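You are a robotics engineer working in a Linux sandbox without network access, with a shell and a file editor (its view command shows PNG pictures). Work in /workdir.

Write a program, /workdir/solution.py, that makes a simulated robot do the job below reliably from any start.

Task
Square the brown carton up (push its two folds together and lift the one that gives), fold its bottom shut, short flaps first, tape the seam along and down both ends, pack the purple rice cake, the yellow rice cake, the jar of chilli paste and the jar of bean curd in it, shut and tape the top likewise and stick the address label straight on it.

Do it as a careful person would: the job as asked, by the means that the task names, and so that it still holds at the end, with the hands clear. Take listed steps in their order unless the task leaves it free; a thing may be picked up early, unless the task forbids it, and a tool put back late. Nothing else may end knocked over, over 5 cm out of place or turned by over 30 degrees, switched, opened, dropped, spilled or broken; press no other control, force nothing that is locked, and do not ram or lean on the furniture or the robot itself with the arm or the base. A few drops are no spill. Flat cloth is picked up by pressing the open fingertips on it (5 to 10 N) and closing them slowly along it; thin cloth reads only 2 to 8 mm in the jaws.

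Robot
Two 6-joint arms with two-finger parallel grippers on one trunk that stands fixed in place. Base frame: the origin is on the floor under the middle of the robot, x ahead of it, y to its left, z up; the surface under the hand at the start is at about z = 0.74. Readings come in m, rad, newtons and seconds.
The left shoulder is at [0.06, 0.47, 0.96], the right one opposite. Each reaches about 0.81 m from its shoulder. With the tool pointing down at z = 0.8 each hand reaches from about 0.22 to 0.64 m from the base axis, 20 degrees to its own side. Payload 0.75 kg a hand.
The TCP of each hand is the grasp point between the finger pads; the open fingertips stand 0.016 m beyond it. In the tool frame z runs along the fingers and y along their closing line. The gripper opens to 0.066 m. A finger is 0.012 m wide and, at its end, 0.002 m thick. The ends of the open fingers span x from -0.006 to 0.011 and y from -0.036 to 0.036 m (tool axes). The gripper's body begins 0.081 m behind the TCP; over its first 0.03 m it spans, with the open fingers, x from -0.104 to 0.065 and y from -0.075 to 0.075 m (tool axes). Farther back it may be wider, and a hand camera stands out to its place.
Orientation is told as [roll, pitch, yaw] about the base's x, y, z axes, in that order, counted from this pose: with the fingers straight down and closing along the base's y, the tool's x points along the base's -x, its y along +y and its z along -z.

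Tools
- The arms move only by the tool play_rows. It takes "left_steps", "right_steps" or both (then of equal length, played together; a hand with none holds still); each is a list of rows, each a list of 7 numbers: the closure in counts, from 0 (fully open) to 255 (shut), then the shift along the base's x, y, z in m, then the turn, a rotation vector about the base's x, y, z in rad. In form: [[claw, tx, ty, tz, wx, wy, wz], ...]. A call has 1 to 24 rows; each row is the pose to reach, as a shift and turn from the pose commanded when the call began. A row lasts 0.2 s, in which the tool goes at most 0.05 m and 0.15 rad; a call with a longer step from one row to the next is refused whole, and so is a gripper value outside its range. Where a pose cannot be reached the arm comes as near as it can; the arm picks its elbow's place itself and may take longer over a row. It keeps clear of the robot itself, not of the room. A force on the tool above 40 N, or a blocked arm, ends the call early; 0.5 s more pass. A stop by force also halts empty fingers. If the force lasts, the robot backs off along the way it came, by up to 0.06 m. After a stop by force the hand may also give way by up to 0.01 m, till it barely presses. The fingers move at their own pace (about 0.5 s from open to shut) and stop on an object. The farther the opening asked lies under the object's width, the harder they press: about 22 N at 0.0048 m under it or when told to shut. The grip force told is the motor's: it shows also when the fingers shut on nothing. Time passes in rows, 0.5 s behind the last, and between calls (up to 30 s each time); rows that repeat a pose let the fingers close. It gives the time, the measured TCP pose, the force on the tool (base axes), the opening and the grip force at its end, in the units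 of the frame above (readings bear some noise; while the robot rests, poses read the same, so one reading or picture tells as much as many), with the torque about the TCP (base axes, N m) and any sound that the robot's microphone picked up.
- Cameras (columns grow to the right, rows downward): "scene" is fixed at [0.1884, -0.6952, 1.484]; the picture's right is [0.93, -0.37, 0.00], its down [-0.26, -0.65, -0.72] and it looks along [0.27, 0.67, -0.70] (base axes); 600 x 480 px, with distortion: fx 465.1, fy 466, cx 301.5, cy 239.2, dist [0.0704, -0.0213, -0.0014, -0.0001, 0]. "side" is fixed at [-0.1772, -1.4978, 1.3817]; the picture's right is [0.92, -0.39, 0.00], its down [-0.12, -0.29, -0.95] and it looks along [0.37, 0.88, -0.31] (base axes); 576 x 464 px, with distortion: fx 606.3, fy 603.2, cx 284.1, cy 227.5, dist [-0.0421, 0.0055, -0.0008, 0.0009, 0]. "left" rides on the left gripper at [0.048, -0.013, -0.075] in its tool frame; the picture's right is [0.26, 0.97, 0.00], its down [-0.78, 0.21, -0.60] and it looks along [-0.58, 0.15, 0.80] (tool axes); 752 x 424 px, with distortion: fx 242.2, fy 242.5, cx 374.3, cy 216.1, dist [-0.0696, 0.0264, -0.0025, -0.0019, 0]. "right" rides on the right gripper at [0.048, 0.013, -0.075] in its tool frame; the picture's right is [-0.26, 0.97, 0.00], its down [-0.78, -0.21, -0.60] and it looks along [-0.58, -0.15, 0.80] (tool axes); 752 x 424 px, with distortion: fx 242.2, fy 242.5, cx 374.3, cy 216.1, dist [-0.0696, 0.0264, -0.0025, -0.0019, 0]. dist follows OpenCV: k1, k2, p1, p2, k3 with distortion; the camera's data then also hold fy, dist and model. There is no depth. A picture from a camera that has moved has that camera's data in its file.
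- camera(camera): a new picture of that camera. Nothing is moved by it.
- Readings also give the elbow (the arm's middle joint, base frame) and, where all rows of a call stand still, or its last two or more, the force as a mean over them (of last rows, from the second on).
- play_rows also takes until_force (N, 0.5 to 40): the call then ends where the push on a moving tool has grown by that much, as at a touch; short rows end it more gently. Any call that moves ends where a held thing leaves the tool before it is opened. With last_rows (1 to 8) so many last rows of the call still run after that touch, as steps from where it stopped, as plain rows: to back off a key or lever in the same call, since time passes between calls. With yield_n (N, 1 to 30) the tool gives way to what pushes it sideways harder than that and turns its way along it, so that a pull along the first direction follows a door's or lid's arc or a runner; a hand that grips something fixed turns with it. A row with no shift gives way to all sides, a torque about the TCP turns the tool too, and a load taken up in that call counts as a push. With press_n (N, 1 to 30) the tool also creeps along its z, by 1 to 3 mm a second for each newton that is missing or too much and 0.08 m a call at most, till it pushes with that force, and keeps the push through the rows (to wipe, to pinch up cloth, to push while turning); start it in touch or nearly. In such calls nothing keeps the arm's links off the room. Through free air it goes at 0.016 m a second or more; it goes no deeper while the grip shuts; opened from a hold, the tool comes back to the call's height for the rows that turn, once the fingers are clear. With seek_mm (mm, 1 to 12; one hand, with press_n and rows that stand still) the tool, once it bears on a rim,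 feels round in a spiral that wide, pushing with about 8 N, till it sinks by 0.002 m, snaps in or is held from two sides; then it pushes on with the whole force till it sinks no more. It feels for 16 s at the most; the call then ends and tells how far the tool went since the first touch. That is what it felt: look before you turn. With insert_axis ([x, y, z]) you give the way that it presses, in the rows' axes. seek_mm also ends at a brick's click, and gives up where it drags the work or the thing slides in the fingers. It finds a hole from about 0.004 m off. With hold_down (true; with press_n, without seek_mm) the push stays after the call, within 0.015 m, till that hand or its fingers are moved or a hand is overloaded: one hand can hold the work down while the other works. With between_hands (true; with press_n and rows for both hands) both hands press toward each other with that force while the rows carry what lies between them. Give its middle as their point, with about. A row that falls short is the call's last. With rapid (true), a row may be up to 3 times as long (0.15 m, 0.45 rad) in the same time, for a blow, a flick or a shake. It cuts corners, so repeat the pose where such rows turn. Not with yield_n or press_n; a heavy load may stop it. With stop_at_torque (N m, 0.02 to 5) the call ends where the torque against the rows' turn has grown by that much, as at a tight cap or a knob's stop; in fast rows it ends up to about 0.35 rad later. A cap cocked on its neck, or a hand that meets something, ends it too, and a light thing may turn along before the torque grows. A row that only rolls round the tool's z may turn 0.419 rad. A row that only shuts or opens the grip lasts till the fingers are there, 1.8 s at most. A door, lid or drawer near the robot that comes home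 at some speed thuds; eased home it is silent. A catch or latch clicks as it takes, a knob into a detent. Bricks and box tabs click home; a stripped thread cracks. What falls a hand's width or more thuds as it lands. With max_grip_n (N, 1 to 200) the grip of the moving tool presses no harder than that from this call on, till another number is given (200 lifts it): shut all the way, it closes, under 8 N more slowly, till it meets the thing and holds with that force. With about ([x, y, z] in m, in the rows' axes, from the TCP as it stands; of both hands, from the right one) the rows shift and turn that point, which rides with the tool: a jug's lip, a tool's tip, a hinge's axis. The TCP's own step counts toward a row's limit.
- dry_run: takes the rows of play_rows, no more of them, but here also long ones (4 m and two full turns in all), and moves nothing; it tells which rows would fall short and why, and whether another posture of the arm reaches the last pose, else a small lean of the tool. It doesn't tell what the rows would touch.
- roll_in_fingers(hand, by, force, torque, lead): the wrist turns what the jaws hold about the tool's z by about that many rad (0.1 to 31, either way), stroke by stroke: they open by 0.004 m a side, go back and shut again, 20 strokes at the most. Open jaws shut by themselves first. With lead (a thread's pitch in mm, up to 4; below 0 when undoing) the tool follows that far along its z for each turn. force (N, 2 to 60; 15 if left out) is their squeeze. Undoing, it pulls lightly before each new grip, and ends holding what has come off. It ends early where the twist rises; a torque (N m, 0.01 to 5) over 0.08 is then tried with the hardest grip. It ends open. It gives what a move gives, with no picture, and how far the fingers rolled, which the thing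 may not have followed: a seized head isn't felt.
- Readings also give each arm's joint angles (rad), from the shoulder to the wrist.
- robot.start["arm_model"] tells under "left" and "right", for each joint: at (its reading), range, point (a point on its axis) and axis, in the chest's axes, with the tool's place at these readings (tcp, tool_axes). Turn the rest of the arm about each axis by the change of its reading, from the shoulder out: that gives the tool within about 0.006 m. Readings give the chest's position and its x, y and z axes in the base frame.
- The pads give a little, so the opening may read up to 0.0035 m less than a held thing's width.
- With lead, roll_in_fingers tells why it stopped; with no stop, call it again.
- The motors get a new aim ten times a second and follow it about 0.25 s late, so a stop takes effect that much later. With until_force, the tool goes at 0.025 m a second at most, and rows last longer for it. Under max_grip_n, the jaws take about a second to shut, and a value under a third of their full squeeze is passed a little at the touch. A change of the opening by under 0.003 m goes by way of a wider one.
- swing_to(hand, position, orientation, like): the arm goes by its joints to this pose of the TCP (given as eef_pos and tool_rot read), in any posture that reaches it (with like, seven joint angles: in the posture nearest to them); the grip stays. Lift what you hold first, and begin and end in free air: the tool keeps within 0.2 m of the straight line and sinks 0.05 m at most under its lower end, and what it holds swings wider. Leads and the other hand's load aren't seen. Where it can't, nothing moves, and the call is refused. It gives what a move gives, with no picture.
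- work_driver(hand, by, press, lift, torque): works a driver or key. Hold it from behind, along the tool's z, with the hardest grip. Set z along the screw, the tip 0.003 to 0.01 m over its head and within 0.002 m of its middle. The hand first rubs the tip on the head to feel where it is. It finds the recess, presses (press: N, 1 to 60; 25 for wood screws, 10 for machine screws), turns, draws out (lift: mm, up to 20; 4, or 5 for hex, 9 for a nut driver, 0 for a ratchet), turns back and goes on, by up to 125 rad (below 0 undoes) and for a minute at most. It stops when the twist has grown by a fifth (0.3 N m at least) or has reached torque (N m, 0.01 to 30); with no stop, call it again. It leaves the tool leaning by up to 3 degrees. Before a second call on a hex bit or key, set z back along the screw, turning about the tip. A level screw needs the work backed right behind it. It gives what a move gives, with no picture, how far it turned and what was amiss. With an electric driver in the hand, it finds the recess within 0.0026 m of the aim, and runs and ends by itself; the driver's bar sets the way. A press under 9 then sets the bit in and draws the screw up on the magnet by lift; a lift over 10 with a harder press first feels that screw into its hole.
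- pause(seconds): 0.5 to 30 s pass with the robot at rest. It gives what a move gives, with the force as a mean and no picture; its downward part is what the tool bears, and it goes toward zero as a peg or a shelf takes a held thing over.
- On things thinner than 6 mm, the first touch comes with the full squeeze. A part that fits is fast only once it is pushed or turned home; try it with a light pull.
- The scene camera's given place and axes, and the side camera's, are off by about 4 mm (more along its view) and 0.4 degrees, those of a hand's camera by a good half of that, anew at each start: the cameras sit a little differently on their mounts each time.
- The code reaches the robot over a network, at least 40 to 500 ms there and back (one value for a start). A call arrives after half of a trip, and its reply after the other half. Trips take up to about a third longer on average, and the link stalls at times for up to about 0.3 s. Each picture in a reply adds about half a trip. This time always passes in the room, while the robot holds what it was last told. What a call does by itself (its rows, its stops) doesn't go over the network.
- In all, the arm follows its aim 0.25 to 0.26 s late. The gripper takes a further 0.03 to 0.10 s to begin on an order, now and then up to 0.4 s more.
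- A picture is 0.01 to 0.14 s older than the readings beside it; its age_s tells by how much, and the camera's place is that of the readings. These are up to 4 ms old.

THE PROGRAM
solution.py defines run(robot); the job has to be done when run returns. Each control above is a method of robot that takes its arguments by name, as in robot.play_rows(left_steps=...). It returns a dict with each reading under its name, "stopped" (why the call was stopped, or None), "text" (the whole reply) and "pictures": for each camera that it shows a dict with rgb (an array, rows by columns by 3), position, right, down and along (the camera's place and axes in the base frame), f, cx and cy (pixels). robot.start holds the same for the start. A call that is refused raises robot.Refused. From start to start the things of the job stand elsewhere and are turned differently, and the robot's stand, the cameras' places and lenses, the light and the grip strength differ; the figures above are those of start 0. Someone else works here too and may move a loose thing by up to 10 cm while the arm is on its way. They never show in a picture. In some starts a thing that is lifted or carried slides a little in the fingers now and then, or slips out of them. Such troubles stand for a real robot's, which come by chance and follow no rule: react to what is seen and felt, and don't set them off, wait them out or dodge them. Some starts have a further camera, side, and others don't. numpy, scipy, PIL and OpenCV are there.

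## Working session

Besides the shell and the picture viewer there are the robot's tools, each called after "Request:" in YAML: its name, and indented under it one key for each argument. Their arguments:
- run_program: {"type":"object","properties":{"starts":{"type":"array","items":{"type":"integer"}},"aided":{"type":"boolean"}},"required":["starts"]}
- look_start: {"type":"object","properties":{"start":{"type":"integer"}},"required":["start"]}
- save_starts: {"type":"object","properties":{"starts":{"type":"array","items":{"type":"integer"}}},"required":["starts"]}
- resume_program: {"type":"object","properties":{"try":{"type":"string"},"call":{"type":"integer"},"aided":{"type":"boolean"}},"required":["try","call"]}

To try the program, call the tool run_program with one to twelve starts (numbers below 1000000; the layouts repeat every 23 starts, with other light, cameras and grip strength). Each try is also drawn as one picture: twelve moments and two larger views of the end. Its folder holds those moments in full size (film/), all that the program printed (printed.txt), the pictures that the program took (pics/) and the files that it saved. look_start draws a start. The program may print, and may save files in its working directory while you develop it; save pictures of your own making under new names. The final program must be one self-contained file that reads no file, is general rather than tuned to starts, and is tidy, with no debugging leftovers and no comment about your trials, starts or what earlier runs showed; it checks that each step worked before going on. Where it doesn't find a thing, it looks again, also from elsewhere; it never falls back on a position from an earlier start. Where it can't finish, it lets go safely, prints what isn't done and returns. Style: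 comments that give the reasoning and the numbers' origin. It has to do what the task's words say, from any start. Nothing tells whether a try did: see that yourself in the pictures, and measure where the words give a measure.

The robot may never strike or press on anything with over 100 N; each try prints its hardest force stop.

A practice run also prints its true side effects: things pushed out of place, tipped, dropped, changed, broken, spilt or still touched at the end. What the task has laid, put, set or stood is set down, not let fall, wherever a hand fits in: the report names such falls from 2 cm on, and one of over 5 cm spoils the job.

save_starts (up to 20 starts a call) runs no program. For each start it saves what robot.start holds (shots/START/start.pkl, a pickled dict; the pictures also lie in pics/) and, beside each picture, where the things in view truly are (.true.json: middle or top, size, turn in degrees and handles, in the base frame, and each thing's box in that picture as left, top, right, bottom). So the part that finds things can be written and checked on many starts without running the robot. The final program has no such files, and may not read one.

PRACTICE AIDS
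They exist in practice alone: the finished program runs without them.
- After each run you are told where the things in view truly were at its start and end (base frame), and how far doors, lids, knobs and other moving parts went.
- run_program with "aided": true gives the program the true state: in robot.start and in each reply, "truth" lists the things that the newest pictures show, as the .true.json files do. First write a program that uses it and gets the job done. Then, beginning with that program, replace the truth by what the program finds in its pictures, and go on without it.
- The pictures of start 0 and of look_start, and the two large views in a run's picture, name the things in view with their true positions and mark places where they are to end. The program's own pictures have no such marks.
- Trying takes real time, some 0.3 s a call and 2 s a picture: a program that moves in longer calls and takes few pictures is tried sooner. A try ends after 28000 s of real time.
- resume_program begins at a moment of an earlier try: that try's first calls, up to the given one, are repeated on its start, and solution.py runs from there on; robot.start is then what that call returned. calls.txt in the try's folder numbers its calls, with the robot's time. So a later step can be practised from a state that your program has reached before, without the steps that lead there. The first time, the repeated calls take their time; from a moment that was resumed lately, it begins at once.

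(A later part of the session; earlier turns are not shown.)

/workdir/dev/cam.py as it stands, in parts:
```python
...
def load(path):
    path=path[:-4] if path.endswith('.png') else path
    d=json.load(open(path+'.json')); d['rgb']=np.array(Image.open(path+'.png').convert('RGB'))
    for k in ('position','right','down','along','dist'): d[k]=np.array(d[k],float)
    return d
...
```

View /workdir/pics/t.png

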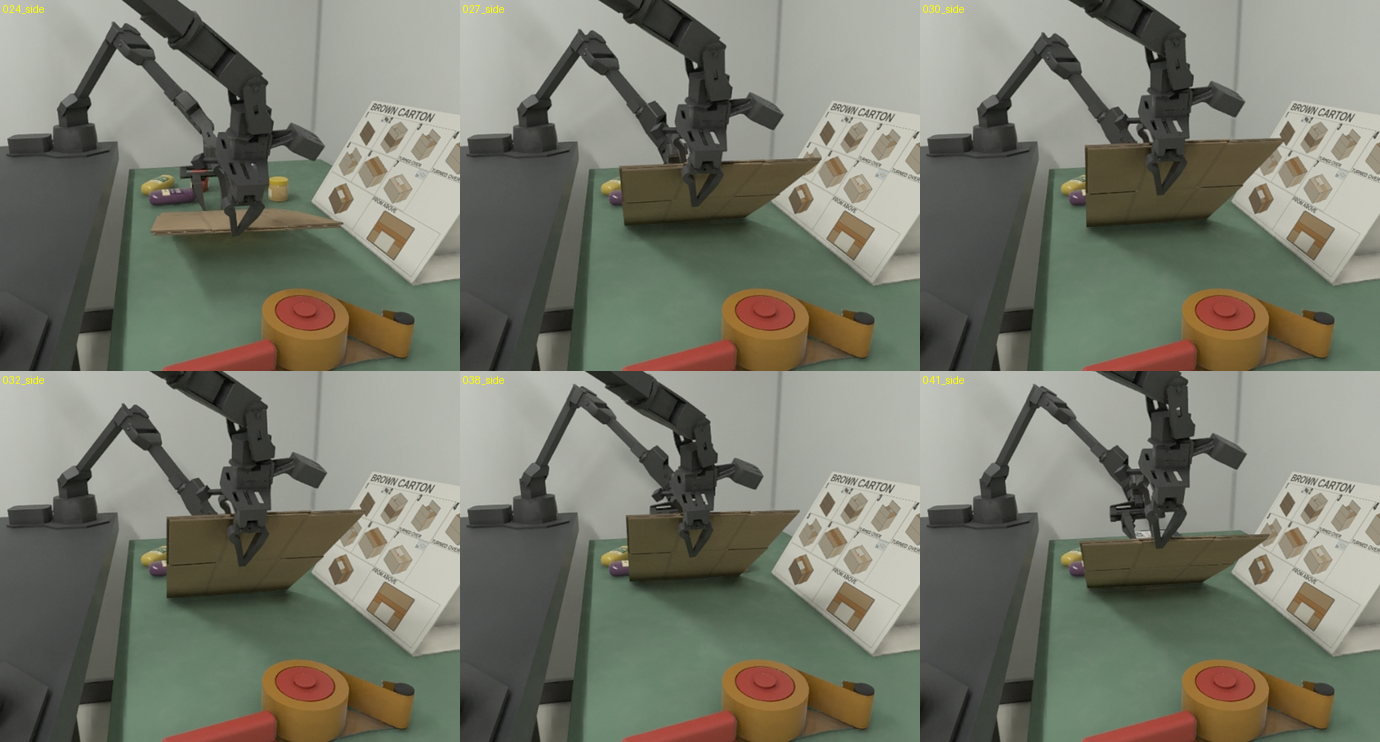

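```bash
cd /workdir; ls; cat dev/kin.py; cat dev/lib.py
```

```text
dev
pics
runs
shots
solution.py
start0
summ.py
import numpy as np
from scipy.spatial.transform import Rotation as Rot

def vec(*a): return np.array(a, float)
def unit(v): return np.asarray(v, float) / np.linalg.norm(v)
def rot(v): return Rot.from_rotvec(np.asarray(v, float)).as_matrix()
def rotvec(R): return Rot.from_matrix(R).as_rotvec()
X, Y, Z = np.eye(3)
DOWN = np.diag([-1.0, 1.0, -1.0])
def from_rpy(rpy): return Rot.from_euler('xyz', rpy).as_matrix() @ DOWN
def to_rpy(R): return Rot.from_matrix(R @ DOWN).as_euler('xyz')
def frame(z, y):
    z = unit(z); y = unit(np.asarray(y, float) - z * np.dot(y, z))
    return np.column_stack([np.cross(y, z), y, z])
def frame_zx(z, x):
    z = unit(z); x = unit(np.asarray(x, float) - z * np.dot(x, z))
    return np.column_stack([x, np.cross(z, x), z])

SHOULDER = {'left': vec(0.06, 0.47, 0.96), 'right': vec(0.06, -0.47, 0.96)}
SIGN = {'left': -1.0, 'right': 1.0}
UPPER = vec(0.05955, 0, 0.3); FORE = 0.3; HAND = 0.1998
LO = vec(-3.05433, -1.81514, 0.03491, -3.05433, -1.8326, -3.05433)
HI = vec(3.05433, 1.22173, 3.10669, 3.05433, 2.19911, 3.05433)

def fk(side, q, links=False):
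    s = SIGN[side]
    R1 = rot(Z * s * q[0]) @ rot(Y * q[1])
    elbow = SHOULDER[side] + R1 @ UPPER
    R2 = R1 @ rot(Y * q[2])
    wrist = elbow + R2[:, 2] * FORE
    R = R2 @ rot(Z * s * q[3]) @ rot(Y * q[4]) @ rot(Z * s * q[5])
    p = wrist + R[:, 2] * HAND
    return (p, R, elbow, wrist) if links else (p, R)

def ik(side, p, R, margin=0.0):
    """Both wrist postures that reach the pose (elbow up), inside the joint ranges."""
    s = SIGN[side]
    w = p - R[:, 2] * HAND - SHOULDER[side]
    a = np.arctan2(w[1], w[0]); r = np.hypot(w[0], w[1]); d = np.linalg.norm(w)
    U = np.linalg.norm(UPPER); off = np.arctan2(UPPER[0], UPPER[2])
    c = (d * d - U * U - FORE * FORE) / (2 * U * FORE)
    if abs(c) > 1: return []
    bend = np.arccos(c)
    q1 = np.arctan2(r, w[2]) - np.arctan2(FORE * np.sin(bend), U + FORE * np.cos(bend)) - off
    q2 = bend + off
    M = (rot(Z * a) @ rot(Y * (q1 + q2))).T @ R
    out = []
    for k in (1, -1):
        q4 = k * np.arccos(np.clip(M[2, 2], -1, 1))
        q3 = np.arctan2(k * M[1, 2], k * M[0, 2]); q5 = np.arctan2(k * M[2, 1], -k * M[2, 0])
        q = vec(s * a, q1, q2, s * q3, q4, s * q5)
        if np.all(q >= LO + margin) and np.all(q <= HI - margin): out.append(q)
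    return out
from kin import *
import json, time
np.set_printoptions(precision=3, suppress=True, linewidth=200)
HANDS = ('left', 'right')
OPEN, SHUT = 0, 255
def claw(width): return float(np.clip(255 * (1 - width / 0.066), 0, 255))
def slerp(R0, R1, t): return rot(rotvec(R1 @ R0.T) * t) @ R0

class Bot:
    def __init__(self, robot):
        self.robot = robot; self.truth = {}
        self.p, self.R, self.q, self.force, self.torque, self.width = {}, {}, {}, {}, {}, {}
        st = robot.start
        if 'left_eef_pos' not in st: st = robot.pause(seconds=0.5)
        self.read(st)
        self.aim = {h: (self.p[h].copy(), self.R[h].copy()) for h in HANDS}
        self.grip = {h: OPEN if self.width[h] > 0.06 else SHUT for h in HANDS}
        self.n = 0
    def read(self, r):
        self.last = r
        for t in r.get('truth') or []: self.truth[t['name'].replace('brown carton ', '')] = t
        if 'left_eef_pos' not in r: return r
        for h in HANDS:
            self.p[h] = np.array(r[h + '_eef_pos']); self.R[h] = from_rpy(r[h + '_tool_rot'])
            self.q[h] = np.delete(r[h + '_joint angles'], 2); self.force[h] = np.array(r[h + '_wrist_force'])
            self.torque[h] = np.array(r[h + '_wrist_torque']); self.width[h] = r[h + '_grip_width']
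        return r
    def sync(self, *hands):
        for h in hands or HANDS: self.aim[h] = (self.p[h].copy(), self.R[h].copy())
    def look(self, cam, name=None):
        self.truth = {}
        pic = self.read(self.robot.camera(camera=cam))['pictures'][cam]
        return pic
    def play(self, step=0.02, turn=0.1, hold=0, **kw):
        """left=/right= lists of (p, R[, grip]) way points; both lists have the same length."""
        paths = {h: kw.pop(h) for h in HANDS if kw.get(h) is not None}
        for h in HANDS: kw.pop(h, None)
        paths = {h: [w] if isinstance(w, tuple) else w for h, w in paths.items()}
        rows = {h: [] for h in paths}
        cur = {h: self.aim[h] + (self.grip[h],) for h in paths}
        for k in range(len(next(iter(paths.values())))):
            nxt = {}
            for h in paths:
                w = paths[h][k]
                nxt[h] = (cur[h][0] if w[0] is None else np.asarray(w[0], float), cur[h][1] if w[1] is None else w[1], w[2] if len(w) > 2 else cur[h][2])
            n = int(np.ceil(max(max(np.linalg.norm(nxt[h][0] - cur[h][0]) / step, np.linalg.norm(rotvec(nxt[h][1] @ cur[h][1].T)) / turn, 1e-6) for h in paths)))
            for h in paths:
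                for t in np.arange(1, n + 1) / n:
                    rows[h].append((cur[h][0] + (nxt[h][0] - cur[h][0]) * t, slerp(cur[h][1], nxt[h][1], t), nxt[h][2]))
            cur = nxt
        for h in paths:
            q = self.q[h]
            for k, (p, R, g) in enumerate(rows[h]):
                c = [c for c in ik(h, p, R) if abs(c[3] + c[5] - q[3] - q[5]) < 1.0 or abs(c[3] - c[5] - q[3] + q[5]) < 0.5]
                if not c: raise RuntimeError('%s row %d/%d unreachable p=%s from q=%s; %s' % (h, k, len(rows[h]), p, q, ik(h, p, R)))
                q = min(c, key=lambda c: np.abs(c - q).sum())
        for h in paths: rows[h] += rows[h][-1:] * hold
        total = len(next(iter(rows.values())))
        size = int(np.ceil(total / np.ceil(total / 24)))
        for i in range(0, total, size):
            steps = {h + '_steps': [[g, *(p - self.aim[h][0]), *rotvec(R @ self.aim[h][1].T)] for p, R, g in rows[h][i:i + size]] for h in paths}
            steps = {k: np.round(v, 5).tolist() for k, v in steps.items()}
            r = self.read(self.robot.play_rows(**steps, **kw))
            for h in paths:
                p, R, g = rows[h][min(i + size, total) - 1]; self.aim[h] = (p, R); self.grip[h] = g
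            extra = [l for l in r['text'].split('\n') if not l.startswith(('time', 'left_', 'right_', 'chest', 'left joints', 'right joints', 'stops so far', 'stopped'))]
            if extra: print('   !', r['time'], extra)
            if 'as far as the arm can' in r['text']: self.sync(*paths); return 'short'
            if r['stopped']:
                print('   ! stopped', r['time'], r['stopped'][:90]); self.sync(*paths); return r['stopped']
    def go(self, step=0.04, turn=0.14, fix=1, **paths):
        """Free-air move, then correct what the soft joints fell short."""
        hs = [h for h in HANDS if paths.get(h) is not None]
        stop = self.play(step=step, turn=turn, **paths)
        if stop: return stop
        goal = {h: self.aim[h] for h in hs}
        for _ in range(fix):
            self.sync(*hs)
            if max(np.linalg.norm(goal[h][0] - self.p[h]) for h in hs) < 0.002: break
            self.play(**goal)
    def swing(self, h, p, R, like=None, fix=1):
        kw = {} if like is None else {'like': np.insert(like, 2, 0).tolist()}
        self.read(self.robot.swing_to(hand=h, position=list(map(float, p)), orientation=list(map(float, to_rpy(R))), **kw))
        self.aim[h] = (np.array(p, float), R)
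        if fix: self.sync(h); self.play(**{h: (p, R)})
    def set_grip(self, h, g, **kw): return self.play(**{h: (None, None, g)}, **kw)
    def state(self, tag=''):
        print(tag, 't=%.1f' % self.last.get('time', -1), ' | '.join('%s p%s e%s F%s w%.4f' % (h[0], self.p[h], self.p[h] - self.aim[h][0], np.round(self.force[h]), self.width[h]) for h in HANDS))
    def angles(self, tag=''):
        t = self.truth
        print(tag, ' '.join('%s=%s' % (''.join(w[0] for w in k.split()), v['now']) for k, v in sorted(t.items()) if 'now' in v), [(k, t[k]['centre'], t[k]['yaw'], t[k]['tilt']) for k in ('brown carton', 'red tape gun') if k in t])

def yawR(deg): return rot(Z * np.radians(deg))
def gunR(tilt, yaw=0): return rot(Z * np.radians(yaw)) @ rot(-X * np.radians(tilt)) @ np.column_stack([-Z, -Y, -X])
def graspG(phi):
    f = np.radians(phi)
    return np.column_stack([vec(-np.cos(f), 0, -np.sin(f)), Y, vec(np.sin(f), 0, -np.cos(f))])
def view_pose(h, eye, target, xdir):
    """tool pose whose camera stands at eye and sees target just above the finger tips"""
    d = unit(np.asarray(target) - eye); x = unit(xdir - d * (xdir @ d))
    a = np.radians(20)
    R = frame_zx(d * np.cos(a) + x * np.sin(a), x)
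    return eye - R @ vec(0.048, 0, -0.075), R
def joint_path(b, h, qs, n=8):
    q0 = b.q[h]; out = []
    for q1 in qs:
        out += [fk(h, q0 + (q1 - q0) * t) for t in np.arange(1, n + 1) / n]; q0 = q1
    return out
def nearest(h, p, R, q0):
    s = ik(h, np.asarray(p, float), R)
    return min(s, key=lambda q: np.abs(q - q0).sum())
def at(P, R, local):
    """tool pose that puts the tool point `local` at P"""
    return (np.asarray(P, float) - R @ np.asarray(local, float), R)
def rad(d): return np.radians(d)
def cs(d): return np.cos(np.radians(d)), np.sin(np.radians(d))
```

```bash
cd /workdir; cat dev/steps.py; cat solution.py; cat dev/cam.py; cat dev/m.py; cat dev/last.sh dev/pr.sh; ls runs; cat shots/16/*scene*.true.json | head -150
```

```text
from lib import *
TABLE=0.74
def touch(b,h,d,dist=0.04,force=4):
    return b.play(**{h:(b.aim[h][0]+np.asarray(d)*dist,None)},step=0.004,until_force=force)
def square(b,L,u,over=120):
    v=np.cross(Z,u); Rf=L+u*0.41
    def RL(t): c,s=cs(t); return frame_zx(u*s-Z*c,-u)
    c,s=cs(20); RR=frame(-u*s-Z*c,-u)
    tl=vec(-0.006,0,0.016); tr=vec(0,-0.033,0.016)
    b.go(left=at(L-u*0.02+Z*0.12,RL(15),tl)+(claw(0.04),), right=at(Rf+u*0.012+Z*0.12,RR,tr)+(OPEN,))
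    b.play(left=at(L-u*0.02+Z*0.015,RL(15),tl), right=at(Rf+u*0.012+Z*0.015,RR,tr)); b.state('low')
    for h in HANDS: touch(b,h,-Z); b.state(h)
    b.sync()
    for k in range(16):
        b.play(left=(b.aim['left'][0]+u*0.004,None), right=(b.aim['right'][0]-u*0.004,None))
        if (b.force['right']-b.force['left'])@u/2>8: break
    b.state('push')
    # fold places as felt
    L0=b.p['left']+b.R['left']@tl; R0=b.p['right']+b.R['right']@tr
    preL=b.aim['left'][0]-b.p['left']; preR=b.aim['right'][0]-b.p['right']; print('tips',L0,R0,preL,preR)
    b.play(right=(b.aim['right'][0]+Z*0.06,None),step=0.012); b.state('lift')
    b.play(left=(b.aim['left'][0]+u*0.008+Z*0.003,None), right=(b.aim['right'][0]-u*0.010+Z*0.01,None),step=0.003); b.state('crack')
    b.look('left'); b.angles()
    def poses(th,slide,pre,lift):
        c,s=cs(th); tilt=np.interp(th,[25,85],[15,50])
        return dict(left=at(L0+u*(slide+pre)+Z*0.002,RL(tilt),tl), right=at(R0+u*(slide-0.17*(1-c)-pre)+Z*(0.17*s+lift),RR,tr))
    for th,sl,pre,lift in ((30,0.015,0.008,0.008),(45,0.04,0.005,0.006),(60,0.07,0.004,0.004),(75,0.10,0.004,0.0),(88,0.11,0.004,-0.004)):
        b.play(**poses(th,sl,pre,lift),step=0.012); b.state(th)
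        if th in (45,75,88): b.look('side'); b.angles()
    touch(b,'right',-Z,0.03,5); b.state('down'); b.look('side'); b.angles()
    b.play(right=(b.aim['right'][0]-Z*0.004,None))
    b.play(left=(b.p['left']-u*0.09+Z*0.08,None),step=0.03); b.state('left away'); b.look('left'); b.angles()
    top=b.aim['right'][0]
    def arc(th): c,s=cs(th); return (top+u*0.17*(c-cs(88)[0])+Z*0.17*(s-1),None)
    b.play(right=[arc(t) for t in np.linspace(92,over,6)],step=0.012); b.state('over'); b.look('side'); b.angles()
    b.play(right=[arc(t) for t in np.linspace(over,95,4)],step=0.012)
    b.play(right=(b.aim['right'][0]+Z*0.04+u*0.02,None)); b.look('side'); b.angles('released'); b.look('left'); b.angles()
import sys; sys.path.insert(0,'/workdir/dev')
from steps import *
def run(robot):
    b=Bot(robot)
    c=b.truth['brown carton']; u=yawR(c['yaw'])@X
    square(b,vec(*c['centre'][:2],0.74)-u*0.12-X*0.015,u)
import json, numpy as np, cv2
from PIL import Image
def load(path):
    path=path[:-4] if path.endswith('.png') else path
    d=json.load(open(path+'.json')); d['rgb']=np.array(Image.open(path+'.png').convert('RGB'))
    for k in ('position','right','down','along','dist'): d[k]=np.array(d[k],float)
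    return d
def KR(c):
    return np.array([[c['f'],0,c['cx']],[0,c['fy'],c['cy']],[0,0,1]]), np.array([c['right'],c['down'],c['along']])
def proj(c,P):
    K,R=KR(c); P=(np.atleast_2d(P)-c['position'])@R.T
    return cv2.projectPoints(P.astype(float),np.zeros(3),np.zeros(3),K,c['dist'])[0][:,0]
def rays(c,uv):
    K,R=KR(c); n=cv2.undistortPoints(np.array(uv,float).reshape(-1,1,2),K,c['dist'])[:,0]
    return np.c_[n,np.ones(len(n))]@R
def onz(c,uv,z):
    d=rays(c,uv); return c['position']+d*((z-c['position'][2])/d[:,2])[:,None]
def ortho(c,x0,x1,y0,y1,z,res=0.001):
    xs=np.arange(x1,x0,-res); ys=np.arange(y1,y0,-res); Y,X=np.meshgrid(ys,xs)
    uv=proj(c,np.c_[X.ravel(),Y.ravel(),np.full(X.size,z)]).astype(np.float32).reshape(*X.shape,2)
    return cv2.remap(c['rgb'],uv[...,0],uv[...,1],cv2.INTER_CUBIC)
#!/usr/bin/env python3
"""montage: m.py [-c cols] [-s scale] [-r] [-k x0,y0,x1,y1] files... -> pics/t.png"""
import sys, os, argparse
from PIL import Image, ImageDraw
ap=argparse.ArgumentParser(); ap.add_argument('-c',type=int,default=2); ap.add_argument('-s',type=float,default=1); ap.add_argument('-r',action='store_true'); ap.add_argument('-k'); ap.add_argument('-g',type=float,default=1); ap.add_argument('-o',default='/workdir/pics/t.png'); ap.add_argument('f',nargs='+')
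a=ap.parse_args()
ims=[]
for f in a.f:
    im=Image.open(f).convert('RGB')
    if a.k: im=im.crop(tuple(int(x) for x in a.k.split(',')))
    if a.r and ('left' in f or 'right' in f): im=im.rotate(180)
    if a.g!=1: im=im.point(lambda v:int(255*(v/255)**a.g))
    im=im.resize((int(im.width*a.s),int(im.height*a.s)),Image.LANCZOS)
    ImageDraw.Draw(im).text((3,3),os.path.basename(f)[:-4],fill=(255,255,0)); ims.append(im)
w=max(i.width for i in ims); h=max(i.height for i in ims); c=min(a.c,len(ims)); r=-(-len(ims)//c)
W=Image.new('RGB',(w*c,h*r))
for k,im in enumerate(ims): W.paste(im,((k%c)*w,(k//c)*h))
W.save(a.o); print(W.size)
#!/bin/bash
# usage: last.sh N [montage args]  -> montage of the last N pictures of the newest run
d=$(ls -d /workdir/runs/* | sort -t/ -k4 -n | tail -1); n=$1; shift
/workdir/dev/m.py -g 0.75 "$@" $(ls $d/pics/*.png | sort -V | grep -v '/000_' | tail -$n)
#!/bin/bash
d=$(ls -d /workdir/runs/* | sort -t/ -k4 -n | tail -1); echo $d; cut -c1-${1:-220} $d/printed.txt
003_start0
004_start2
005_start0
006_start16
007_start16
008_start16
009_start16
010_start16
011_start16
012_start16
013_start16
014_start16cat: 'shots/16/*scene*.true.json': No such file or directory
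```

View /workdir/start0/pics/000_scene.png

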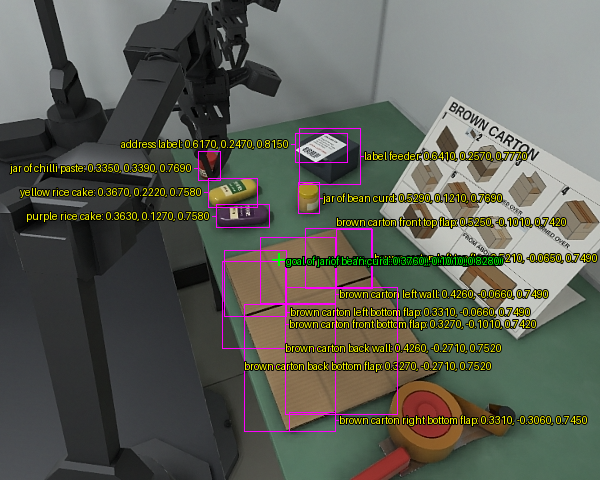

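```bash
cd /workdir; ls shots/16 shots/16/pics runs/014_start16 runs/014_start16/*; python3 -c "
import json,glob
for f in glob.glob('shots/16/pics/*scene*.true.json'):
    d=json.load(open(f))
    for t in (d if isinstance(d,list) else d.get('things',d)): print(t)
"
```

```text
runs/014_start16/calls.txt
runs/014_start16/film.png
runs/014_start16/printed.txt
runs/014_start16/solution.py

runs/014_start16:
calls.txt
film
film.png
pics
printed.txt
solution.py

runs/014_start16/film:
00_0s.png
01_6s.png
02_6s.png
03_11s.png
04_16s.png
05_16s.png
06_22s.png
07_22s.png
08_28s.png
09_34s.png
10_34s.png
11_39s.png

runs/014_start16/pics:
000_left.json
000_left.png
000_right.json
000_right.png
000_scene.json
000_scene.png
000_side.json
000_side.png
020_left.json
020_left.png
024_side.json
024_side.png
027_side.json
027_side.png
030_side.json
030_side.png
032_side.json
032_side.png
035_left.json
035_left.png
038_side.json
038_side.png
041_side.json
041_side.png
042_left.json
042_left.png

shots/16:
pics
start.pkl

shots/16/pics:
000_left.json
000_left.png
000_left.true.json
000_right.json
000_right.png
000_right.true.json
000_scene.json
000_scene.png
000_scene.true.json
000_side.json
000_side.png
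000_side.true.json
{'name': 'brown carton', 'centre': [0.41, -0.015, 0.742], 'size': [0.24, 0.111, 0.004], 'yaw': -90.0, 'tilt': 0, 'foot_top_z': [0.74, 0.743]}
{'name': 'purple rice cake', 'centre': [0.335, 0.185, 0.758], 'size': [0.05, 0.123, 0.036], 'yaw': -87.0, 'tilt': 0, 'foot_top_z': [0.74, 0.776], 'box': [193, 213, 219, 243]}
{'name': 'brown carton inside', 'top': [0.36, -0.015, 0.828], 'size': [0.228, 0.158], 'yaw': -90.0}
{'name': 'yellow rice cake', 'centre': [0.302, 0.298, 0.758], 'size': [0.05, 0.123, 0.036], 'yaw': -35.0, 'tilt': 0, 'foot_top_z': [0.74, 0.776], 'box': [172, 171, 204, 217]}
{'name': 'jar of chilli paste', 'centre': [0.42, 0.278, 0.769], 'size': [0.052, 0.052, 0.058], 'yaw': 174.0, 'tilt': 0, 'foot_top_z': [0.74, 0.798]}
{'name': 'jar of bean curd', 'centre': [0.616, 0.156, 0.769], 'size': [0.052, 0.052, 0.058], 'yaw': 180.0, 'tilt': 0, 'foot_top_z': [0.74, 0.798], 'box': [328, 164, 352, 197]}
{'name': 'address label', 'centre': [0.515, 0.285, 0.815], 'size': [0.076, 0.114, 0.0], 'yaw': -90.0, 'tilt': 0, 'foot_top_z': [0.814, 0.816], 'box': [269, 127, 303, 157]}
{'name': 'brown carton left bottom flap', 'centre': [0.315, 0.02, 0.749], 'handles': [[0.28, -0.007, 0.75]], 'moves': 'turns', 'axis': [0.0, -1.0, 0.03], 'pivot': [0.358, 0.02, 0.749], 'now': 0.0, 'shut_open': [90.0, 0.0], 'box': [246, 259, 285, 323]}
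{'name': 'brown carton front bottom flap', 'centre': [0.311, -0.015, 0.742], 'handles': [[0.276, 0.024, 0.742]], 'moves': 'turns', 'axis': [0.0, 1.0, 0.0], 'pivot': [0.354, -0.015, 0.742], 'now': 0.0, 'shut_open': [90.0, 0.0], 'box': [258, 311, 283, 325]}
{'name': 'brown carton left wall', 'centre': [0.41, 0.02, 0.749], 'moves': 'turns', 'axis': [-1.0, 0.0, 0.0], 'pivot': [0.41, -0.065, 0.75], 'now': 2.0, 'shut_open': [90.0, 0.0], 'box': [254, 240, 331, 311]}
{'name': 'brown carton back bottom flap', 'centre': [0.311, -0.185, 0.752], 'handles': [[0.276, -0.224, 0.752]], 'moves': 'turns', 'axis': [0.0, -1.0, 0.0], 'pivot': [0.354, -0.185, 0.752], 'now': 0.0, 'shut_open': [90.0, 0.0], 'box': [259, 313, 349, 451]}
{'name': 'brown carton back wall', 'centre': [0.41, -0.185, 0.752], 'moves': 'turns', 'axis': [-1.0, 0.0, 0.0], 'pivot': [0.41, -0.305, 0.75], 'now': 178.0, 'shut_open': [90.0, 0.0], 'box': [283, 286, 406, 427]}
{'name': 'brown carton left top flap', 'centre': [0.505, 0.02, 0.749], 'handles': [[0.54, 0.02, 0.749]], 'moves': 'turns', 'axis': [0.0, 1.0, -0.03], 'pivot': [0.462, 0.02, 0.749], 'now': 0.0, 'shut_open': [90.0, 0.0], 'box': [296, 214, 366, 287]}
{'name': 'brown carton front top flap', 'centre': [0.509, -0.015, 0.742], 'handles': [[0.544, -0.015, 0.742]], 'moves': 'turns', 'axis': [0.0, -1.0, 0.0], 'pivot': [0.466, -0.015, 0.742], 'now': 0.0, 'shut_open': [90.0, 0.0], 'box': [326, 215, 368, 287]}
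{'name': 'brown carton right bottom flap', 'centre': [0.315, -0.22, 0.745], 'handles': [[0.28, -0.193, 0.744]], 'moves': 'turns', 'axis': [0.0, 1.0, -0.03], 'pivot': [0.358, -0.22, 0.745], 'now': -0.0, 'shut_open': [90.0, 0.0], 'box': [306, 424, 349, 450]}
{'name': 'brown carton right wall', 'centre': [0.41, -0.22, 0.745], 'moves': 'turns', 'axis': [-1.0, 0.0, 0.0], 'pivot': [0.41, -0.135, 0.743], 'now': 2.0, 'shut_open': [90.0, 0.0], 'box': [352, 396, 402, 426]}
```

```bash
cd /workdir; cat runs/006_start16/solution.py; echo ------; cat runs/007_start16/solution.py; echo -----; cat runs/008_start16/solution.py; cut -c1-200 runs/007_start16/printed.txt | head -40; echo; cut -c1-200 runs/014_start16/printed.txt | head -40
```

```text
import sys; sys.path.insert(0,'/workdir/dev')
from lib import *
def run(robot):
    b=Bot(robot)
    c=b.truth['brown carton']; yaw=np.radians(c['yaw'])
    u=vec(np.cos(yaw),np.sin(yaw),0)  # from left fold to right fold
    v=np.cross(Z,u)
    L=vec(*c['centre'][:2],0.74)-u*0.12; Rf=L+u*0.41
    t=np.radians(15)
    RL=frame_zx(u*np.sin(t)-Z*np.cos(t), -u); RR=frame_zx(-u*np.sin(t)-Z*np.cos(t), u)
    tipL=lambda P: P-RL[:,2]*0.016
    tipR=lambda P: P-RR[:,2]*0.016
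    g=claw(0.03)
    b.go(left=(tipL(L-u*0.025+Z*0.12),RL,g), right=(tipR(Rf+u*0.025+Z*0.12),RR,g)); b.state('above')
    b.play(left=(tipL(L-u*0.025+Z*0.02),RL), right=(tipR(Rf+u*0.025+Z*0.02),RR)); b.state('low')
    for h in HANDS:
        b.play(**{h:(b.aim[h][0]-Z*0.04,None)},step=0.004,until_force=4); b.state(h)
        print(b.last['text'].split('\n')[0:2], b.last['stopped'])
    b.look('left'); b.look('right')
    for k in range(10):
        b.play(left=(b.aim['left'][0]+u*0.004,None), right=(b.aim['right'][0]-u*0.004,None)); b.state('push')
    b.look('left'); b.look('right'); b.angles()
    for k in range(6):
        b.play(right=(b.aim['right'][0]-u*0.001+Z*0.008,None)); b.state('lift')
    b.look('left'); b.look('right'); b.angles()
------
import sys; sys.path.insert(0,'/workdir/dev')
from lib import *
def run(robot):
    b=Bot(robot); b.grip={h:claw(0.03) for h in HANDS}
    u=-Y
    for k in range(12):
        b.play(left=(b.aim['left'][0]+u*0.003,None), right=(b.aim['right'][0]-u*0.003,None)); b.state('push')
        if b.p['left'][1]-b.p['right'][1]<0.395 or abs(b.force['left'][1])>32: break
    b.look('left'); b.angles(); b.look('right'); b.angles()
-----
import sys; sys.path.insert(0,'/workdir/dev')
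from lib import *
def run(robot):
    b=Bot(robot); b.grip={h:claw(0.03) for h in HANDS}
    u=-Y
    b.play(left=(b.aim['left'][0]+u*0.009+Z*0.004,None), right=(b.aim['right'][0]-u*0.009,None),step=0.003); b.state('push')
    RR=b.R['right']
    H=vec(0.412,0.105-0.24,0.74)
    for th in (25,35,45,60,75,90,100):
        t=np.radians(th)
        tip=H+(u*np.cos(t)+Z*np.sin(t))*0.16-u*(0.018 if th<40 else 0.0)
        w=dict(right=(tip-RR[:,2]*0.016,RR))
        if th==45: w['left']=(b.p['left']-u*0.0,None)
        b.play(**w,step=0.01); b.state(th)
        if th in (35,60,90,100): b.look('left'); b.angles()
    b.play(right=(b.p['right']+u*0.08,None)); b.look('left'); b.angles('released'); b.look('side'); b.angles()
push t=23.9 l p[0.422 0.108 0.756] e[ 0.     0.003 -0.   ] F[-5. 12.  6.] w0.0298 | r p[ 0.409 -0.308  0.804] e[ 0.001 -0.003  0.   ] F[ -1. -10.  -2.] w0.0300
push t=24.7 l p[0.423 0.108 0.756] e[ 0.001  0.006 -0.   ] F[-6. 15.  7.] w0.0298 | r p[ 0.411 -0.308  0.805] e[ 0.002 -0.006  0.001] F[ -1. -11.  -0.] w0.0300
push t=25.5 l p[0.424 0.108 0.756] e[ 0.002  0.008 -0.   ] F[-7. 17. 10.] w0.0298 | r p[ 0.411 -0.308  0.805] e[ 0.003 -0.009  0.002] F[ -2. -13.   0.] w0.0300
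push t=26.3 l p[0.426 0.106 0.756] e[ 0.004  0.01  -0.   ] F[-6. 19.  9.] w0.0297 | r p[ 0.414 -0.306  0.807] e[ 0.005 -0.009  0.003] F[ -2. -15.   2.] w0.0300
push t=27.1 l p[0.429 0.106 0.755] e[ 0.007  0.012 -0.001] F[-6. 21.  9.] w0.0306 | r p[ 0.415 -0.306  0.808] e[ 0.007 -0.013  0.004] F[ -3. -16.   3.] w0.0300
push t=27.9 l p[0.43  0.106 0.756] e[ 0.008  0.015 -0.   ] F[-7. 22. 11.] w0.0307 | r p[ 0.417 -0.306  0.809] e[ 0.008 -0.016  0.005] F[ -4. -18.   2.] w0.0300
push t=28.7 l p[0.432 0.105 0.756] e[ 0.01   0.018 -0.   ] F[-7. 23. 13.] w0.0308 | r p[ 0.417 -0.306  0.809] e[ 0.009 -0.019  0.006] F[ -4. -20.   3.] w0.0300
push t=29.4 l p[0.433 0.105 0.756] e[ 0.011  0.021 -0.   ] F[-8. 24. 14.] w0.0307 | r p[ 0.418 -0.306  0.809] e[ 0.01  -0.022  0.006] F[ -4. -23.   4.] w0.0300
push t=30.2 l p[0.434 0.104 0.755] e[ 0.012  0.023 -0.001] F[-10.  28.  15.] w0.0296 | r p[ 0.42  -0.307  0.808] e[ 0.011 -0.025  0.005] F[ -5. -24.   5.] w0.0300
push t=31.1 l p[0.434 0.104 0.755] e[ 0.012  0.026 -0.001] F[-12.  30.  19.] w0.0287 | r p[ 0.42  -0.307  0.808] e[ 0.011 -0.029  0.005] F[ -4. -24.   6.] w0.0300
   ! stopped 32.2 stopped in row 1 (left hand): the force on the tool passed its limit at 40 N (the readings are from after the stop); the commanded pose is now the measured one
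push t=32.2 l p[0.433 0.104 0.756] e[0. 0. 0.] F[-3.  2.  8.] w0.0306 | r p[ 0.423 -0.31   0.808] e[0. 0. 0.] F[ 1. -2. -0.] w0.0302
push t=33.5 l p[0.435 0.105 0.756] e[0.002 0.004 0.   ] F[-2.  3.  0.] w0.0299 | r p[ 0.423 -0.31   0.808] e[-0.    -0.003  0.   ] F[-0. -4.  1.] w0.0302
 bw=169.6 ftf=0.0 lbf=0.0 ltf=0.0 lw=10.4 rbf=-0.0 rtf=-0.0 rw=10.4 [('brown carton', [0.426, -0.018, 0.747], -92.0, 2), ('red tape gun', [0.424, -0.426, 0.769], 10.0, 0)]
 bw=169.6 ftf=0.0 lbf=0.0 ltf=0.0 lw=10.4 rbf=-0.0 rtf=-0.0 rw=10.4 [('brown carton', [0.426, -0.018, 0.747], -92.0, 2), ('red tape gun', [0.424, -0.426, 0.769], 10.0, 0)]

low t=5.8 l p[0.399 0.133 0.776] e[ 0.004 -0.002  0.007] F[-1. -0.  2.] w0.0398 | r p[ 0.396 -0.291  0.789] e[0.    0.001 0.007] F[-0.  0.  2.] w0.0660
   ! stopped 7.9 stopped in row 8 (left hand): the force on the tool changed by as much as was asked; the c
left t=7.9 l p[0.398 0.134 0.756] e[0. 0. 0.] F[ 2. -1.  2.] w0.0400 | r p[ 0.395 -0.29   0.789] e[0.    0.001 0.007] F[ 0.  1. -1.] w0.0660
   ! stopped 10.2 stopped in row 8 (right hand): the force on the tool changed by as much as was asked; the 
right t=10.2 l p[0.398 0.134 0.756] e[-0.001  0.     0.   ] F[1. 1. 0.] w0.0400 | r p[ 0.396 -0.29   0.769] e[0. 0. 0.] F[1. 2. 2.] w0.0658
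push t=17.2 l p[0.405 0.114 0.756] e[ 0.007  0.016 -0.   ] F[-5. 12.  6.] w0.0397 | r p[ 0.396 -0.272  0.768] e[ 0.    -0.018 -0.   ] F[ -7. -11.   9.] w0.0661
tips [0.405 0.104 0.742] [ 0.396 -0.297  0.742] [-0.007 -0.016  0.   ] [-0.     0.018  0.   ]
lift t=18.8 l p[0.406 0.113 0.756] e[0.008 0.015 0.   ] F[-3.  8.  3.] w0.0397 | r p[ 0.395 -0.268  0.82 ] e[-0.002 -0.014 -0.008] F[-1. -6. -2.] w0.0661
crack t=20.4 l p[0.408 0.112 0.756] e[ 0.011  0.022 -0.003] F[-5. 12.  3.] w0.0396 | r p[ 0.399 -0.268  0.828] e[ 0.003 -0.024 -0.011] F[ 0. -9. -1.] w0.0661
 bbf=0.0 btf=0.0 bw=178.0 lbf=0.0 ltf=0.0 lw=2.0 rbf=-0.0 rtf=-0.0 rw=2.0 [('brown carton', [0.419, -0.011, 0.759], -91.0, 8)]
30 t=21.7 l p[0.413 0.106 0.756] e[ 0.008  0.014 -0.002] F[-3. 10.  4.] w0.0395 | r p[ 0.396 -0.27   0.852] e[ 0.    -0.014 -0.009] F[-1. -7. -0.] w0.0661
45 t=23.0 l p[0.425 0.095 0.756] e[ 0.02   0.023 -0.   ] F[-1. 15.  6.] w0.0396 | r p[ 0.398 -0.275  0.885] e[ 0.002 -0.018 -0.01 ] F[ -1. -10.   0.] w0.0661
 bbf=0.0 bw=177.9 fbf=0.0 lbf=0.0 ltf=0.0 lw=2.1 rbf=-0.0 rtf=-0.0 rw=2.1 [('brown carton', [0.432, -0.03, 0.777], -94.0, 17)]
   ! stopped 24.5 stopped in row 3 (left hand): the force on the tool passed its limit at 40 N (the readings
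60 t=24.5 l p[0.43  0.077 0.755] e[0. 0. 0.] F[ 0. -1.  2.] w0.0400 | r p[ 0.405 -0.276  0.909] e[0. 0. 0.] F[-0. -0.  1.] w0.0661
75 t=26.4 l p[0.43  0.041 0.755] e[0.025 0.025 0.004] F[-3. 17. 10.] w0.0402 | r p[ 0.401 -0.26   0.925] e[ 0.005 -0.018 -0.008] F[-1. -9.  4.] w0.0661
 bbf=0.0 btf=0.0 bw=178.0 lbf=0.0 ltf=-0.0 lw=2.0 rbf=-0.0 rtf=-0.0 rw=2.0 [('brown carton', [0.441, -0.073, 0.805], -92.0, 32)]
88 t=27.7 l p[0.433 0.033 0.753] e[0.028 0.027 0.003] F[-4. 21. 11.] w0.0406 | r p[ 0.411 -0.246  0.937] e[ 0.015 -0.033  0.003] F[ -5. -20.  13.] w0.0661
 bbf=0.0 btf=0.0 bw=178.0 lbf=0.0 ltf=-0.0 lw=2.1 rbf=-0.0 rtf=-0.0 rw=2.0 [('brown carton', [0.446, -0.076, 0.813], -92.0, 37)]
   ! stopped 29.1 stopped in row 4 (right hand): the force on the tool changed by as much as was asked; the 
down t=29.1 l p[0.433 0.034 0.754] e[0.028 0.028 0.004] F[-1.  2.  2.] w0.0405 | r p[ 0.414 -0.247  0.937] e[0. 0. 0.] F[-1. -1.  0.] w0.0661
 bbf=0.0 btf=0.0 bw=178.0 lbf=0.0 ltf=-0.0 lw=2.0 rbf=-0.0 rtf=-0.0 rw=2.0 [('brown carton', [0.447, -0.076, 0.813], -91.0, 37)]
left away t=31.6 l p[0.462 0.147 0.835] e[0.029 0.024 0.001] F[ 2. -2. -2.] w0.0401 | r p[ 0.415 -0.247  0.937] e[0.001 0.    0.004] F[0. 0. 1.] w0.0661
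 bbf=0.0 btf=0.0 bw=178.0 ltf=-0.0 lw=2.0 rbf=-0.0 rtf=-0.0 rw=2.0 [('brown carton', [0.448, -0.076, 0.813], -91.0, 36)]
over t=34.5 l p[0.461 0.148 0.835] e[0.028 0.024 0.001] F[ 2. -1. -2.] w0.0401 | r p[ 0.419 -0.156  0.923] e[0.006 0.001 0.013] F[-3. -5.  9.] w0.0658
 bbf=0.0 btf=0.0 bw=178.0 ftf=0.2 lbf=0.0 ltf=-0.0 lw=2.0 rbf=-0.0 rtf=-0.0 rw=2.0 [('brown carton', [0.458, 0.021, 0.808], -93.0, 34)]
released bbf=0.0 btf=0.0 bw=178.0 ltf=-0.0 lw=2.0 rbf=-0.1 rtf=-0.0 rw=2.0 [('brown carton', [0.448, -0.029, 0.801], -94.0, 29)]
 bbf=0.0 btf=0.0 bw=178.0 ltf=-0.0 lw=2.0 rbf=-0.1 rtf=-0.0 rw=2.0 [('brown carton', [0.448, -0.029, 0.801], -94.0, 29)]
```

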